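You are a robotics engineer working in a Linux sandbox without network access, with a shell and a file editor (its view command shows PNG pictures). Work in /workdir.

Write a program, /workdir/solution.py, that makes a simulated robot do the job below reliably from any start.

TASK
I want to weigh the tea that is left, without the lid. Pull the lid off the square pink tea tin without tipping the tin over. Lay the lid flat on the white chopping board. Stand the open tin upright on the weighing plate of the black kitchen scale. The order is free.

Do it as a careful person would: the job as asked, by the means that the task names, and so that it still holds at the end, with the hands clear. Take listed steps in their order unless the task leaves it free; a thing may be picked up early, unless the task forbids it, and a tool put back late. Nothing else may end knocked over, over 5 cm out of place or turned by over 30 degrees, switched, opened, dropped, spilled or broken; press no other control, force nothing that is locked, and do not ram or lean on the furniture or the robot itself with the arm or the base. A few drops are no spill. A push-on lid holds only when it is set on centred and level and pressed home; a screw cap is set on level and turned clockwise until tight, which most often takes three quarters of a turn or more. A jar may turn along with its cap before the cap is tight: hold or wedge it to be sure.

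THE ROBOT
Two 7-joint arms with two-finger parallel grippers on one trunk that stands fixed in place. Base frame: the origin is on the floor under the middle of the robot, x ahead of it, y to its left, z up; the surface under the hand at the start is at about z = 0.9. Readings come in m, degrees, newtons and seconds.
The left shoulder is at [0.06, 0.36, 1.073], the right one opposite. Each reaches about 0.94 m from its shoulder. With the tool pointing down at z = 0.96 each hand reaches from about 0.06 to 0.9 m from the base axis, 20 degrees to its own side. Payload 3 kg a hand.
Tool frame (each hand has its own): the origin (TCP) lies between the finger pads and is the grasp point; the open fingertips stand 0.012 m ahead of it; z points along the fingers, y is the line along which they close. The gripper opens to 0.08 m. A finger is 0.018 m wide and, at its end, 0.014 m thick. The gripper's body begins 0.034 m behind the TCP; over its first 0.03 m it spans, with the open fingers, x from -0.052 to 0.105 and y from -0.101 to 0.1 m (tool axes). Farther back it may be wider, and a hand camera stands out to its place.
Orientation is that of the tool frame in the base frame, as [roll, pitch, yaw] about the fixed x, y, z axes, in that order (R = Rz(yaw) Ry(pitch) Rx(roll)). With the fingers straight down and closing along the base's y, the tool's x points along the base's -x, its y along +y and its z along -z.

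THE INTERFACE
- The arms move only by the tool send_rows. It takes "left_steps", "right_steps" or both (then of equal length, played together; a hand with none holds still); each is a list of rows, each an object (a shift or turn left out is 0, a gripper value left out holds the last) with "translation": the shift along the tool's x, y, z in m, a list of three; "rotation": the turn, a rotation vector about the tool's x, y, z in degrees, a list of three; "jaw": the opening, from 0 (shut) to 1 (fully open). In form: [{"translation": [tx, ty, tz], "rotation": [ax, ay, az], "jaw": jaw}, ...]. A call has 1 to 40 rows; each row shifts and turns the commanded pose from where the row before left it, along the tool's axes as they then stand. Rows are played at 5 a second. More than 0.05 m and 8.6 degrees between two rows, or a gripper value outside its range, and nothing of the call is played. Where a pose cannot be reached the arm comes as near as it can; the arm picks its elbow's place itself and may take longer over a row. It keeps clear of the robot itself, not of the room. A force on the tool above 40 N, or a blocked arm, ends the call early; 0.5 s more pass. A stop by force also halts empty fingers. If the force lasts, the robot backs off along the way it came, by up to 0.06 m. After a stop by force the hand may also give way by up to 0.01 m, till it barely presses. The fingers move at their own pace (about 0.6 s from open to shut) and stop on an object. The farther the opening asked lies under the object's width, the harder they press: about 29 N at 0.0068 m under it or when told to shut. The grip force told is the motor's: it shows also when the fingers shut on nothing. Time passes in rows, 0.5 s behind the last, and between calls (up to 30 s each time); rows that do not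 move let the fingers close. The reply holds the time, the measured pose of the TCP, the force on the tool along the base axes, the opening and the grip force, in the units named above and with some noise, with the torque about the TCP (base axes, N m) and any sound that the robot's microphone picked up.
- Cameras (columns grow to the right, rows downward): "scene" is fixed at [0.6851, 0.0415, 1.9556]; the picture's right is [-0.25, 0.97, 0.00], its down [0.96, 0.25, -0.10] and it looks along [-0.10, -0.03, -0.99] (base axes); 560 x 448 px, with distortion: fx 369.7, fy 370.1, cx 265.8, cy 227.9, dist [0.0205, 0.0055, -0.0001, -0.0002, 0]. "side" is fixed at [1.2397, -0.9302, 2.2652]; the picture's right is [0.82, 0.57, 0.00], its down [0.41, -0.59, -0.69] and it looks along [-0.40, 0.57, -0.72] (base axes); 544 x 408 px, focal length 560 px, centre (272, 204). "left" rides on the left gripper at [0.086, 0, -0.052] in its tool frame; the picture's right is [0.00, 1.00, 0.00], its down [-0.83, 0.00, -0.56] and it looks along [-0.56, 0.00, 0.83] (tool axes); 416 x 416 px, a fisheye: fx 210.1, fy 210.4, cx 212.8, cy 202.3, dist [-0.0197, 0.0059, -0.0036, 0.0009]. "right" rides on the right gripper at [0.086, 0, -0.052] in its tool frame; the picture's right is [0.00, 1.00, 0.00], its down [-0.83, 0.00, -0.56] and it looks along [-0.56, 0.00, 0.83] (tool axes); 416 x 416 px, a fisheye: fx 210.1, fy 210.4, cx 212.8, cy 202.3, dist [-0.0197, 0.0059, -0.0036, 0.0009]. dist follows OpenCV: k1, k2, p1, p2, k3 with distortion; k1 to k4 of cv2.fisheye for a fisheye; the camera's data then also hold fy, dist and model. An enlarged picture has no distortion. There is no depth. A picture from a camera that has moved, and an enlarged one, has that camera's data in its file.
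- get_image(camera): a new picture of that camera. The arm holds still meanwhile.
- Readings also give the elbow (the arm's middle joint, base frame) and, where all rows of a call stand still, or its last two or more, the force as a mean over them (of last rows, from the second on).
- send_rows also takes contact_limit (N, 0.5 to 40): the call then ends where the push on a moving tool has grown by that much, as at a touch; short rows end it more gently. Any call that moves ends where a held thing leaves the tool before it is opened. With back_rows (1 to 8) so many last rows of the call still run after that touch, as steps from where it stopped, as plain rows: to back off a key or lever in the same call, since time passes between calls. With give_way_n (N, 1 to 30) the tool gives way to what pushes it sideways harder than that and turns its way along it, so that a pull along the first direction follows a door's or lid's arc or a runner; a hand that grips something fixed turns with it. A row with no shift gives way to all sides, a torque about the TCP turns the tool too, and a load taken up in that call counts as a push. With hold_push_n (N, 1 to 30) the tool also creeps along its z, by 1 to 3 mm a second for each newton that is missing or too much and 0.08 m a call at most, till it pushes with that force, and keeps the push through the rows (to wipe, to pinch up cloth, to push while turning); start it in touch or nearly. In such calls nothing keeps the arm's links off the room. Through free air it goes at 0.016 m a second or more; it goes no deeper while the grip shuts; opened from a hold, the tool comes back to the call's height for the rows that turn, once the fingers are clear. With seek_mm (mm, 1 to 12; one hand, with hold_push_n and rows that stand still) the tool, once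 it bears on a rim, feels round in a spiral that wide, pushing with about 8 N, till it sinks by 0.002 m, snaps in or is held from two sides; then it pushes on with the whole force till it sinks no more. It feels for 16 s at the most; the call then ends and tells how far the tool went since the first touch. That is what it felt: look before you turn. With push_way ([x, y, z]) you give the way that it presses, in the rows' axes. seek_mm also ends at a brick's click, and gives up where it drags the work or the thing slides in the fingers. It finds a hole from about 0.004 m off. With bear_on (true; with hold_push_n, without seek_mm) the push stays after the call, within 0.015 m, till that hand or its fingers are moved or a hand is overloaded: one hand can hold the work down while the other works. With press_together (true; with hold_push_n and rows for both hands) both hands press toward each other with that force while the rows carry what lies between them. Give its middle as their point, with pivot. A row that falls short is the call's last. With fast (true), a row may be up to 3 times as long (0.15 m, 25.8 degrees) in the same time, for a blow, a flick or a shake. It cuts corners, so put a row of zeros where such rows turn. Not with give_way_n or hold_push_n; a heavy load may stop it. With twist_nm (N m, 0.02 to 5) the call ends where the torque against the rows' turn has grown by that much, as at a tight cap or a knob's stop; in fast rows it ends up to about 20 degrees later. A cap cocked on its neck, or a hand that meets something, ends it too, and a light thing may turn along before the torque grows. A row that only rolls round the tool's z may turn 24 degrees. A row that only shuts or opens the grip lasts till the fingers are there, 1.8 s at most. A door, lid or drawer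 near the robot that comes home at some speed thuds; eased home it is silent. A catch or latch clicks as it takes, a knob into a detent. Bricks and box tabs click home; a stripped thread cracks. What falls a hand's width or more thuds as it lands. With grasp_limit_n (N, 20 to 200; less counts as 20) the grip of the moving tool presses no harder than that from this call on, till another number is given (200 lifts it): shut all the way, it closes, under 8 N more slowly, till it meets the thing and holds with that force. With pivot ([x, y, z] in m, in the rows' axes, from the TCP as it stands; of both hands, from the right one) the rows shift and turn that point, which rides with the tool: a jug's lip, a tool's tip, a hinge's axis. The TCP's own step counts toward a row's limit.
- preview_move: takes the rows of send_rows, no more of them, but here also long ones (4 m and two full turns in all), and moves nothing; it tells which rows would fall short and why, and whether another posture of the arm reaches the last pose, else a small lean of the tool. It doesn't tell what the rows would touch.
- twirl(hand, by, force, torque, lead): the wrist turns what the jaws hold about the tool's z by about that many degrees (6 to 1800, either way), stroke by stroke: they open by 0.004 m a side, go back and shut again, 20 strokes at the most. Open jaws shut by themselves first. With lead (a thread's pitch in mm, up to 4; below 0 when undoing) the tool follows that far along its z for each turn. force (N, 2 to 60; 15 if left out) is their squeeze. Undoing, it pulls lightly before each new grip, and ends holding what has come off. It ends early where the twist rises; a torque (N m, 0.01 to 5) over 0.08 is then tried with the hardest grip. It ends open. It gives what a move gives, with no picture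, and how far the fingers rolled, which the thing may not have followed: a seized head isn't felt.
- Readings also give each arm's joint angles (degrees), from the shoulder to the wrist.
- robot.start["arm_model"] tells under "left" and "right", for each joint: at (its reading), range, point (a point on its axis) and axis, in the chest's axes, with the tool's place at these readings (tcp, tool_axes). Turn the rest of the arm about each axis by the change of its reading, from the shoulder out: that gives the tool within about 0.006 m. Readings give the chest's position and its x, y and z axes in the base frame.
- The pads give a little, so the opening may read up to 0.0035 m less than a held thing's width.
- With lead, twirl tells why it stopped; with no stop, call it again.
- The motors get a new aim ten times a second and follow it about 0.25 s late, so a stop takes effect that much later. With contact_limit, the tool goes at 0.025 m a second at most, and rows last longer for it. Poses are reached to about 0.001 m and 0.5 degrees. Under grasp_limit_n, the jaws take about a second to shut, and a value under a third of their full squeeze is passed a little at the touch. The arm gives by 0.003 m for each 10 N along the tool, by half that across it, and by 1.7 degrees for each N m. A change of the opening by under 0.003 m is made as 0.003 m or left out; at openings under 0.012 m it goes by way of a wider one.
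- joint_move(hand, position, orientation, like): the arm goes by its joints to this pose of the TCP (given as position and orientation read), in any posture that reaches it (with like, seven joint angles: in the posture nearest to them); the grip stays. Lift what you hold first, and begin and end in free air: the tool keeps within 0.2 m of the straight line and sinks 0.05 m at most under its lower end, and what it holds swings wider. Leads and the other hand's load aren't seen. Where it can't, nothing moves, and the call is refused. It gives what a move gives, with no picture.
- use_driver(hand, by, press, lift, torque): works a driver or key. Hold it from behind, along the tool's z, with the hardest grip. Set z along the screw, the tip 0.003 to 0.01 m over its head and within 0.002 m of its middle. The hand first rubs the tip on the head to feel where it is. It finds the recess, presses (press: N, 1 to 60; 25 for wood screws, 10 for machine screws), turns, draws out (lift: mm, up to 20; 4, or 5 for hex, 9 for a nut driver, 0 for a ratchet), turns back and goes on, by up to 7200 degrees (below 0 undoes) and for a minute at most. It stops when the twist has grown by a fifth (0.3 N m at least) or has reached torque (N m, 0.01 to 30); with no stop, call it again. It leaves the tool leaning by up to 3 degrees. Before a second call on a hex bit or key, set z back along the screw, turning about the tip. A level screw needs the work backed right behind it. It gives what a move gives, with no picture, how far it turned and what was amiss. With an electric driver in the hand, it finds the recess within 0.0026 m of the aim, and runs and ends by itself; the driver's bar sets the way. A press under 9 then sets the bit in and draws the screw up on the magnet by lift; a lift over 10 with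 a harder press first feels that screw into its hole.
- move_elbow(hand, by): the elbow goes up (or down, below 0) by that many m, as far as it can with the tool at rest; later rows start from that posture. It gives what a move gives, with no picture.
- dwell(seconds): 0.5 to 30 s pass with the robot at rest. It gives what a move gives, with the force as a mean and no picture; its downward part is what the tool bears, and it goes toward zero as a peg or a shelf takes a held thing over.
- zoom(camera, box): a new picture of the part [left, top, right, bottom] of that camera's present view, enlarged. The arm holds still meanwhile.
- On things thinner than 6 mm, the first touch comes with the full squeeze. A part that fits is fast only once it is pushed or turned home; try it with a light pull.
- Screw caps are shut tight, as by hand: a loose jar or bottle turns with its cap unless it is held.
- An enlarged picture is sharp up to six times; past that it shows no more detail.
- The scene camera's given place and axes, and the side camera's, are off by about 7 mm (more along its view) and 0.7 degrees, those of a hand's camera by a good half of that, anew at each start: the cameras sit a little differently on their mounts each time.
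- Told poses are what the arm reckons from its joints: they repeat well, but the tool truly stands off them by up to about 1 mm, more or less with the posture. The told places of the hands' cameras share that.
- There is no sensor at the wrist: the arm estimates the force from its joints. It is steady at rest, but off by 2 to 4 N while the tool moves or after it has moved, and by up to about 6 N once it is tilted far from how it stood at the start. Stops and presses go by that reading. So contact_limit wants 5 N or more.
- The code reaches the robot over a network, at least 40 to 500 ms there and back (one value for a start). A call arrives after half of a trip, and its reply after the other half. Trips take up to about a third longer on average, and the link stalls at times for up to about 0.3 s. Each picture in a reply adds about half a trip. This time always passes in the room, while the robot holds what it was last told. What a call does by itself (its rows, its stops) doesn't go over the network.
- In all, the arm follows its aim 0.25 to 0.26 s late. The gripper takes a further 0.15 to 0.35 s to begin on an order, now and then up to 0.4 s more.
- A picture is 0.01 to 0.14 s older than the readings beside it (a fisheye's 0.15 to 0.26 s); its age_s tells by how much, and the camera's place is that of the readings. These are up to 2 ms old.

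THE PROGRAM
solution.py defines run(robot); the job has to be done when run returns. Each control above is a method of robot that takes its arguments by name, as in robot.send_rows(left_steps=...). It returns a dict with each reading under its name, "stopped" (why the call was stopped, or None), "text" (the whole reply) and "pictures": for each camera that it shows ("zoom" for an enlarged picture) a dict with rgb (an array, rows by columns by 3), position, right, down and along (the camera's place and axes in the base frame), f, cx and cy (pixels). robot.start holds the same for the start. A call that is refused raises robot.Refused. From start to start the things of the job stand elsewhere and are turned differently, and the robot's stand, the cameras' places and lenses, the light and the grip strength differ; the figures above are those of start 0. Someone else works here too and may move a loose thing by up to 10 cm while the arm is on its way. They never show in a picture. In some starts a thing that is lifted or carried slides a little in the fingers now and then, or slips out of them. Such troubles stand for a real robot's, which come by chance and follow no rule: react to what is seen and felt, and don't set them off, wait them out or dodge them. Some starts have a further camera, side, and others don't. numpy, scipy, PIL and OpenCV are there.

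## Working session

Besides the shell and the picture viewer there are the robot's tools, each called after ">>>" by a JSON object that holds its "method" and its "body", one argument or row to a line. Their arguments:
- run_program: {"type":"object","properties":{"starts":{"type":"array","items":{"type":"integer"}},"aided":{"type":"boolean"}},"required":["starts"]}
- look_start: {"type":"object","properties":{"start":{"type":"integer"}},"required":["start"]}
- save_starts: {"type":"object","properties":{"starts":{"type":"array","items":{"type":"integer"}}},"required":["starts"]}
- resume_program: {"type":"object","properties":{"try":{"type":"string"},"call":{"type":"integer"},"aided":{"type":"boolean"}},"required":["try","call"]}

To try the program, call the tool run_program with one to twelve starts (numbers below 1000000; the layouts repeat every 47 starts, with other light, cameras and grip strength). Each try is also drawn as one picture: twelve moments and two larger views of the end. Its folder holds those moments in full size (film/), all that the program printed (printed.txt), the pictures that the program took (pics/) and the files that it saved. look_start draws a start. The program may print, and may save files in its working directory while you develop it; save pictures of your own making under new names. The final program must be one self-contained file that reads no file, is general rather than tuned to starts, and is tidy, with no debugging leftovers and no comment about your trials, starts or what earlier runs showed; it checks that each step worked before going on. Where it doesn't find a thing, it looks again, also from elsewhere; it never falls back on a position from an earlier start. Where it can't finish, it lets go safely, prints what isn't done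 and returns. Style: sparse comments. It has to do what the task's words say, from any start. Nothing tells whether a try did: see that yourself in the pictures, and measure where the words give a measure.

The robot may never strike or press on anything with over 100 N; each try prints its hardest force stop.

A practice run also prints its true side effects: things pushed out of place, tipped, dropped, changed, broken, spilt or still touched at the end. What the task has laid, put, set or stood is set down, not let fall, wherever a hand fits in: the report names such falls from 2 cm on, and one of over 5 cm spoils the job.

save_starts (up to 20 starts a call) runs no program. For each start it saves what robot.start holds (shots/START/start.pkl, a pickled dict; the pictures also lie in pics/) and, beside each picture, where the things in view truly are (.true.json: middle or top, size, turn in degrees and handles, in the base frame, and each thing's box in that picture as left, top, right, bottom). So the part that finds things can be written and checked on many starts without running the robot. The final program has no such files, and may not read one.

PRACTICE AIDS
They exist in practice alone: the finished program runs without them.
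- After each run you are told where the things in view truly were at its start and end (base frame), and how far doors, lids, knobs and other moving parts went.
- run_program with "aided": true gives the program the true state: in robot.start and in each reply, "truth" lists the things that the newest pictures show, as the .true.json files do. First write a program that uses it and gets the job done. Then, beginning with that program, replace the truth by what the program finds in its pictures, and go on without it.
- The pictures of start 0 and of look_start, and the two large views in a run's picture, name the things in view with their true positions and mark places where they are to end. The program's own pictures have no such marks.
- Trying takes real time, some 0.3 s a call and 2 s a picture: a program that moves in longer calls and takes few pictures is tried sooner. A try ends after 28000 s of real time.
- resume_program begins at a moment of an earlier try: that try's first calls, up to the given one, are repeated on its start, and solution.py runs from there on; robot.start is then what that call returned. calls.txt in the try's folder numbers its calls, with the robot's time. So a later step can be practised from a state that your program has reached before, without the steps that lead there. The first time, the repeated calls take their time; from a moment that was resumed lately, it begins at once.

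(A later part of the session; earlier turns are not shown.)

```bash
cd /workdir && sed -n 610,825p solution.py
```

```text
        return min(planned, heading_of(foot - shoulder) - across)

    # -- the lid

    def spot_lid(self, hand, centre, yaw, heights):
        """Looks for the lid from straight above a place, where it shows no glare."""
        axes = downward(yaw)
        hand.travel(at_height(centre - CAMERA * axes[:, 0], max(centre[2] + 0.115, 1.06)), axes)
        view = hand.look()
        return view, find_lid(view, heights, centre[:2] - 0.12, centre[:2] + 0.12)

    def view_lid(self, hand, lid):
        """Measures the lid closely; None if it isn't there."""
        yaw = hand.lid_yaw
        for _ in range(3):
            yaw = squared_to(lid.yaw, yaw)
            if apart(lid.centre - CAMERA * downward(yaw)[:, 0], hand.shoulder) > REACH[1]:
                yaw += hand.lid_yaw  # a quarter turn, so that the camera stands out beyond the hand
            view, lid = self.spot_lid(hand, lid.centre, yaw, [lid.centre[2]])
            if lid.score < 0.55:
                return None
            lid = measure_lid(view, lid)
            lid = lid._replace(yaw=squared_to(lid.yaw, yaw))
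            if not COUNTER < lid.centre[2] < CLOSED_TOP + 0.04:
                return None
            if lid.score > 0.6 and apart(lid.centre, view.place) < 0.028 and abs(lid.yaw - yaw) < 15:
                return lid
        return None

    def seek_lid(self, hands, heights):
        """Looks for the lid where it was last, and then from elsewhere; gives the first hand that reaches it."""
        def guesses():
            if self.lid:
                yield self.lid
            for view in itertools.chain(*map(self.views, hands)):
                guess = find_lid(view, heights, (0.33, -0.65), (self.scale.centre[0] - 0.05, 0.5))
                if guess.score > 0.55:
                    yield guess

        for guess in guesses():
            hand = next((hand for hand in hands if hand.reaches(guess.centre)), None)
            if hand:
                self.make_room_for(hand)
                self.lid = self.view_lid(hand, guess)
                if self.lid:
                    return hand
        raise Unfinished('the lid was not found within reach')

    def take_lid(self, hand, heights, offset=0.0):
        """Lowers the open jaws round the lid's top plate; where a fingertip lands on it, aims anew."""
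        for attempt in range(10):
            if attempt:
                self.seek_lid([hand], heights)
            lid = self.lid
            flat = resting_top(lid)
            if not flat and lid.centre[2] < CLOSED_TOP - 0.05 and self.reach_into_lid(hand, lid):
                return
            axes = downward(lid.yaw)
            spot = at_height(lid.centre, flat or lid.centre[2]) + axes @ [offset, hand.aim, 0]
            hand.travel(spot + 0.027 * UP, axes)
            hand.move(spot + 0.022 * UP, axes)
            if hand.move(spot - 0.003 * UP, axes, speed=0.01, touch=6):
                continue
            landed = (hand.position - lid.centre) @ axes[:, 1]
            too_high = spot[2] + LID_GRIP + (0.0012 if flat else 0.006)
            side = hand.feel_side() if hand.position[2] > too_high else 0
            if not side or hand.position[2] < too_high:
                hand.jaws(0.068)
            if side or not hand.holds:
                hand.aim = np.clip(landed - 0.0014 * (side or (-1) ** attempt), -0.005, 0.005)
            if hand.holds:
                return
            hand.jaws(OPEN)
        raise Unfinished('the lid could not be gripped')

    def reach_into_lid(self, hand, lid):
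        """Spreads the fingers inside a lid that lies open side up; False where they meet its top instead."""
        hand.jaws(NARROW)
        hand.travel(lid.centre + 0.03 * UP, downward(lid.yaw))
        hand.move(lid.centre - 0.02 * UP, speed=0.015, touch=6)
        if hand.position[2] < lid.centre[2]:
            hand.jaws(SPREAD)
            if hand.holds:
                return True
        hand.move(lid.centre + 0.03 * UP)
        hand.jaws(OPEN)
        return False

    def release_lid(self, hand, top):
        """Sets down what the hand still holds by the lid, with the lid's top at that height, and lets go."""
        if hand.holds:
            hand.set_down(hand.position[2] - LID_GRIP - top)
        hand.let_go()
        self.lid = Found(at_height(hand.position, top), heading_of(hand.axes[:, 0]), 1)
        hand.shift(0.02 * UP, speed=0.05)

    def bring_tin(self):
        """Moves the closed tin to a clear spot that both hands reach, square to the left one."""
        def cost(spot):
            left, right = apart(spot, self.left.shoulder), apart(spot, self.right.shoulder)
            return apart(spot, self.lid.centre) + 10 * max(right - 0.73, left - 0.75, 0.52 - left, 0)

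        for _ in range(6):
            hand = self.seek_lid([self.right, self.left], [CLOSED_TOP])
            spot = min(self.clear_spots(-0.2), key=cost)
            yaw = squared_to(self.heading_at(spot), hand.lid_yaw)
            if hand is self.right and apart(self.lid.centre, spot) < 0.02 and abs(self.lid.yaw - yaw) < 6:
                return
            self.take_lid(hand, [CLOSED_TOP])
            if hand.shift(0.016 * UP, speed=0.03):
                hand.move(at_height(hand.eased(spot, REACH[1]), hand.position[2]), downward(yaw), speed=0.08)
            self.release_lid(hand, CLOSED_TOP)
        raise Unfinished('the tin could not be brought within reach of both hands')

    def steady_tin(self, tin):
        """Grips the tin from the side while the right hand holds it by the lid; False if either hold fails."""
        self.survey()
        before = tin.foot - 0.2 * tin.axes[:, 0] + 0.2 * UP, sideways(heading_of(tin.axes[:, 0]), 25)
        self.left.move(*before)
        self.face_tin(tin, 0.08)
        if self.right.holds and self.grip_tin(tin):
            return True
        self.left.move(*before)
        self.left.go_to_lookout(0)
        return False

    def pull_lid(self):
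        left, right = self.left, self.right
        offset = 0.012  # keeps the two hands apart
        for _ in range(6):
            if not left.holds:
                self.bring_tin()
            placed = self.lid.centre
            self.take_lid(right, [CLOSED_TOP], offset)
            away = at_height(right.axes[:, 0], 0)
            tin = Tin(at_height(right.position - offset * away, COUNTER), spin(heading_of(away)), 1)
            if not left.holds and (apart(tin.foot, placed) > 0.02 or not self.steady_tin(tin)):
                right.jaws(OPEN)
                continue
            over_tin = self.lid
            if self.lift_lid_aside(away):
                right.set_down(right.position[2] - LID_GRIP - COUNTER - LID_HEIGHT)
                self.lid = over_tin._replace(centre=at_height(right.position, COUNTER + LID_HEIGHT))
                return
            self.release_lid(right, CLOSED_TOP)
            _, self.lid = self.spot_lid(right, over_tin.centre, over_tin.yaw, CLOSED_TOP + np.array([0.005, 0.028]))
            if self.lid.score < 0.6:
                self.lid = None
                right.go_to_lookout(1)
                return
            if (self.lid.centre - over_tin.centre) @ away > 0.006:
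                self.nudge_lid(over_tin, away)
            self.seek_lid([right], [CLOSED_TOP])
        raise Unfinished('the lid did not come off')

    def lift_lid_aside(self, away):
        """Pulls the lid up and takes it clear of the tin; False if it slipped or is still caught."""
        hand = self.right
        start = hand.position
        if not hand.shift(0.028 * UP, speed=0.015):
            return False
        if 'pop' not in hand.readings['text'] and not hand.shift(0.01 * away, speed=0.025, touch=8):
            return False
        return hand.move(at_height(start + 0.12 * away, hand.position[2]), speed=0.24) and hand.holds

    def nudge_lid(self, seat, away):
        """Pushes a lid that hangs askew on the rim back over the tin."""
        hand, tip = self.right, at_height(seat.centre, CLOSED_TOP - 0.012)
        hand.jaws(0)
        hand.travel(tip + 0.1 * away, downward(seat.yaw, -20))
        hand.move(tip + 0.052 * away, speed=0.015, touch=6)
        hand.shift(0.02 * away, speed=0.05)
        hand.move(tip + 0.08 * away + 0.1 * UP, downward(seat.yaw))
        hand.jaws(OPEN)

    def lay_lid(self):
        """Where the hand with the lid doesn't reach the board, it lays the lid down for the other one."""
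        def board_spots(hand):
            offsets = itertools.product((0, -0.03, 0.03, -0.06, 0.06), (0, -0.02, 0.02), [0])
            return list(filter(hand.reaches, (self.board.centre + spin(self.board.yaw) @ o for o in offsets)))

        def stretch(spot):
            return max(apart(spot, self.left.shoulder), apart(spot, self.right.shoulder))

        low, hand = [COUNTER + LID_HEIGHT + 0.006], self.right
        for _ in range(7):
            if not hand.holds:
                hand.jaws(OPEN)
                hand = self.seek_lid(sorted((self.right, self.left), key=lambda h: not board_spots(h)), low)
                self.take_lid(hand, low)
            spots = board_spots(hand)
            spot, top = (spots[0], BOARD_TOP) if spots else (min(self.clear_spots(0.1), key=stretch), COUNTER)
            yaw = squared_to(self.board.yaw, hand.lid_yaw)
            if hand.move(at_height(hand.position, BOARD_TOP + LID_HEIGHT + LID_GRIP + 0.01), speed=0.05):
                hand.move(at_height(spot, hand.position[2]), downward(yaw), speed=0.08)
            self.release_lid(hand, top + LID_HEIGHT)
            if self.lid_lies_on_board(hand):
                return
        raise Unfinished('the lid could not be laid on the board')

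    def lid_lies_on_board(self, hand):
        hand.travel(hand.eased(at_height(hand.position, 1.2), 0.7), downward(hand.lid_yaw))
        view = hand.look()
        board = find_board(view)
        if board.score > 0.75:
            self.board = board
        near = self.lid.centre[:2]
        lid = find_lid(view, [BOARD_TOP + LID_HEIGHT], near - 0.15, near + 0.15)
        if lid.score < 0.6:
            return False
        self.lid = lid
        return clearance(lid.centre, self.board, BOARD_MIDDLE) < 0

    # -- the open tin

    def grip_pose(self, tin):
```

```bash
cd /workdir && sed -n 825,1041p solution.py
```

```text
    def grip_pose(self, tin):
        """The fingers lie along the tin's sides and point level, also where the tin leans."""
        near = heading_of(self.left.axes[:, 2])
        faces = [sign * tin.axes[:, i] for i in (0, 1) for sign in (1, -1)]
        across = max(faces, key=lambda face: -face @ spin(near)[:, 1])
        ahead = np.cross(UP, across) / np.hypot(*across[:2])
        position = tin.foot + TIN_GRIP[0] * ahead + TIN_GRIP[2] * tin.axes[:, 2]
        position[2] = max(position[2], COUNTER + TIN_GRIP[2])
        return position, np.column_stack([np.cross(across, ahead), across, ahead])

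    def face_tin(self, tin, back, rise=0):
        """Brings the left hand before the tin; the higher it is, the more it looks down."""
        position, axes = self.grip_pose(tin)
        self.left.move(position - back * axes[:, 2] + rise * UP, axes @ turn([0, -220 * rise, 0]), speed=0.1)

    def grip_tin(self, tin):
        hand = self.left
        position, axes = self.grip_pose(tin)
        hand.move(position, axes, speed=0.025, touch=7)
        if np.linalg.norm(hand.position - position) < 0.012:
            hand.jaws(0)
            if hand.holds and hand.width < 0.077:
                self.hold = Tin((tin.foot - hand.position) @ hand.axes, hand.axes.T @ tin.axes, 1)
                return True
        self.let_go_of_tin()
        return False

    def let_go_of_tin(self):
        self.left.jaws(OPEN)
        self.left.shift(-0.075 * self.left.axes[:, 2], speed=0.05)

    def held_tin(self):
        """Where the tin is if it still sits in the fingers as it last did."""
        hand = self.left
        return Tin(hand.position + hand.axes @ self.hold.foot, hand.axes @ self.hold.axes, 1)

    def check_hold(self):
        """Measures how the tin sits in the fingers now; None if they have lost it."""
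        hand, guess = self.left, self.held_tin()
        if not hand.holds:
            return None
        view = hand.look()
        fallen = guess._replace(foot=at_height(guess.foot + 0.006 * hand.axes[:, 2], COUNTER + 0.008))
        tin = max(fit_tin([view], guess, np.array([0.004, 0.002, 0.004, 2, 3, 3]), 1200),
                  fit_tin([view], fallen, np.array([0.01, 0.003, 0.008, 4, 6, 5])), key=lambda t: t.score)
        if tin.score < 0.5:
            return guess
        self.hold = Tin((tin.foot - hand.position) @ hand.axes, hand.axes.T @ tin.axes, 1)
        return tin

    def see_tin(self, guess):
        """Finds the tin, let go of, in two views from different heights."""
        hand = self.left
        guess, views = guess._replace(axes=spin(heading_of(hand.axes[:, 2]))), [hand.look()]
        for back, rise in ((0.125, 0.08), (0.155, 0.15)):
            self.face_tin(guess, back, rise)
            views.append(hand.look())
            if np.linalg.norm(views[-1].place - views[-2].place) < 0.04:
                continue
            self.tin = find_tin(views[-2:], guess)
            if self.tin.score > 0.55 and lean(self.tin) < 30:
                return
        raise Unfinished('the open tin was not found standing')

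    def tin_is_unmoved(self):
        return fit_tin([self.left.look()], self.tin, np.array([0.002, 0.002, 0.002, 1, 1, 2]), 1200).score > 0.5

    def retake_tin(self):
        """Closes in by short stretches, for as long as the tin is seen in its place."""
        for _ in range(4):
            for back, rise in ((0.125, 0.08), (0.1, 0.04), (0.08, 0), (0.045, 0)):
                self.face_tin(self.tin, back, rise)
                if not self.tin_is_unmoved():
                    break
            else:
                if self.grip_tin(self.tin):
                    return
            self.see_tin(self.tin)
        raise Unfinished('the open tin could not be gripped')

    def ground(self, point):
        """The height of the level surface round a point; None near an edge or on the scale."""
        from_board = clearance(point, self.board, BOARD)
        if clearance(point, self.scale, SCALE) < 0.055 or -0.035 < from_board < 0.055:
            return None
        return BOARD_TOP if from_board < 0 else COUNTER

    def check_scale(self):
        """Makes sure that the scale is where it was, with the right hand's camera if the fixed one can't."""
        fixed = View(self.link.picture('scene'))
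        seen = find_scale(fixed)
        if seen.score > 0.55 and apart(seen.centre, self.scale.centre) < 0.035:
            return
        hand = self.right
        if hand.holds:
            self.release_lid(hand, COUNTER + LID_HEIGHT)
        hand.travel(hand.eased(at_height(hand.position, 1.25)), hand.axes)
        hand.move(hand.eased(self.scale.centre + [-0.28, -0.22, 0.38]), downward(40, 5))
        self.scale = first_seen(find_scale, [hand.look(), fixed], self.scale, 'scale', 0.6)  # the tin hides a part
        hand.park()

    def next_stop(self, tin, slid):
        """Where the tin's foot goes next, and whether that is on the way in over the scale's front."""
        entry = self.plate - ENTRY * spin(self.scale.yaw)[:, 0]
        past, beside, _ = (tin.foot - entry) @ spin(self.scale.yaw)
        if slid and clearance(tin.foot, self.scale, SCALE) > 0.055:
            return self.board.centre, False
        if past > -0.015 and abs(beside) < 0.015 + 0.3 * max(past, 0):
            return self.plate, True
        return entry, False

    def carry_tin(self):
        """Carries the tin low, checking the grip after each short stretch; False if it needs a new grip.

        It enters over the middle of the scale's front, clear of the button.
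        """
        hand, checked = self.left, False
        for _ in range(60):
            tin = self.check_hold()
            if not tin:
                return False
            slid = np.linalg.norm(hand.position - self.grip_pose(tin)[0]) > 0.008 or lean(tin) > 6
            if slid and self.ground(tin.foot):
                hand.set_down(lowest(tin) - self.ground(tin.foot))
                return False
            goal, entering = self.next_stop(tin, slid)
            if entering and not checked:
                self.check_scale()
                checked = True
                continue
            rest = apart(tin.foot, goal)
            if entering and rest < 0.008:
                hand.set_down(lowest(tin) - SCALE_TOP)
                return True
            rise = (SCALE_TOP if clearance(tin.foot, self.scale, SCALE) < 0.1 else BOARD_TOP) + 0.009 - lowest(tin)
            if rise > 0.004:
                hand.shift(rise * UP, speed=0.04)
                continue
            stretch = min(rest, 0.03 if entering else 0.04)
            foot = tin.foot + at_height(goal - tin.foot, 0) * stretch / max(rest, 1e-6) + rise * UP
            now = heading_of(hand.axes[:, 2])
            axes = sideways(np.clip(self.heading_at(foot), now - 8, now + 8))
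            hand.move(foot - axes @ self.hold.foot, axes, speed=0.05)
        raise Unfinished('the tin did not get to the scale')

    def tin_stands_on_plate(self):
        """Looks at the tin and the scale from above, and in doubt from the side as well."""
        def well_placed():
            return lean(self.tin) < 6 and apart(self.tin.foot, self.plate) < 0.025

        hand = self.left
        hand.park()
        hand.go_to_lookout(0)
        unmoved = self.tin_is_unmoved()
        self.survey()
        if unmoved and well_placed():
            return True
        hand.park()
        hand.move(*SIDE_GATE)
        self.see_tin(self.tin)
        return well_placed()

    def stand_tin(self):
        for _ in range(10):
            arrived = self.carry_tin()
            guess = self.held_tin()
            self.let_go_of_tin()
            self.see_tin(guess)
            if arrived and self.tin_stands_on_plate():
                return
            self.retake_tin()
        raise Unfinished('the tin did not come to stand there')

    # -- the whole

    def open_tin(self):
        self.face_counter()
        self.left.calibrate()
        self.survey()
        if apart(self.plate, self.left.shoulder) > 0.92:
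            raise Unfinished('the scale is out of reach')
        self.right.calibrate()
        self.pull_lid()

    def check_result(self):
        self.right.park()
        if self.tin_stands_on_plate():
            return
        self.retake_tin()
        self.stand_tin()
        self.left.park()
        self.left.go_to_lookout(0)
        if not self.lid_lies_on_board(self.left):
            raise Unfinished('the lid is no longer well on the board')


def run(robot):
    job = Job(robot)

    def attempt(step, what):
        try:
            step()
        except (Unfinished, robot.Refused) as trouble:
            print(f'Not done: {what}; {trouble}.')
            return False
        return True

    done = attempt(job.open_tin, 'pulling the lid off, and so laying it on the board and weighing the tin')
    if done:
        done = attempt(job.stand_tin, 'standing the tin on the weighing plate')
        done &= attempt(job.left.withdraw, 'taking the left hand away')
        done &= attempt(job.lay_lid, 'laying the lid on the board')
    done = done and attempt(job.check_result, 'keeping the tin on the plate and the lid on the board')
    for hand in (job.right, job.left):
        done &= attempt(hand.withdraw, f'taking the {hand.name} hand away')
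    if done:
        print('Done: the open tin stands on the scale and the lid lies on the board.')
```

View /workdir/runs/044_start321/film.png

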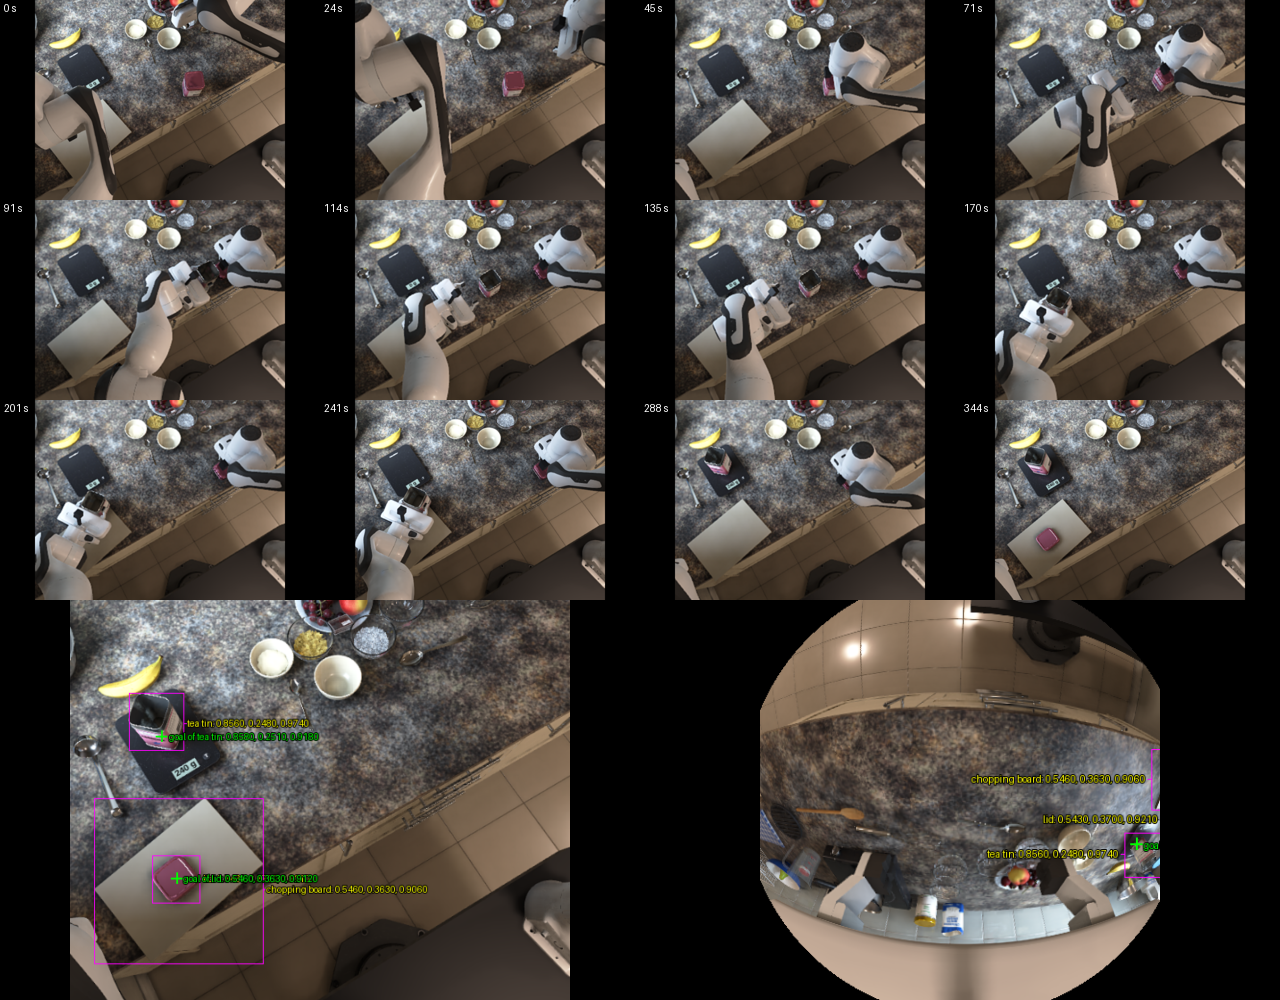

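View /workdir/runs/044_start322/film.png

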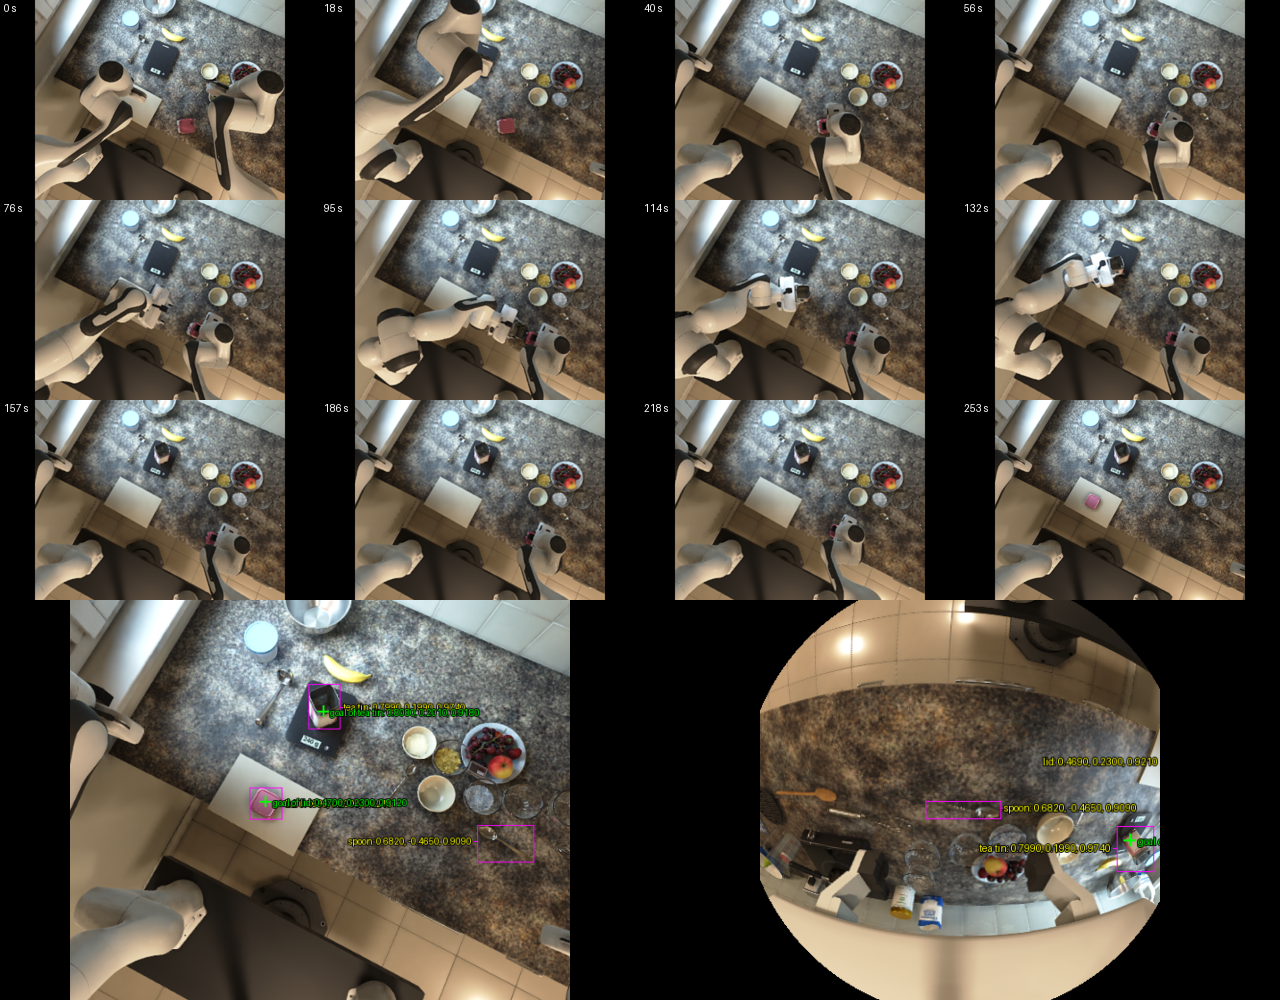

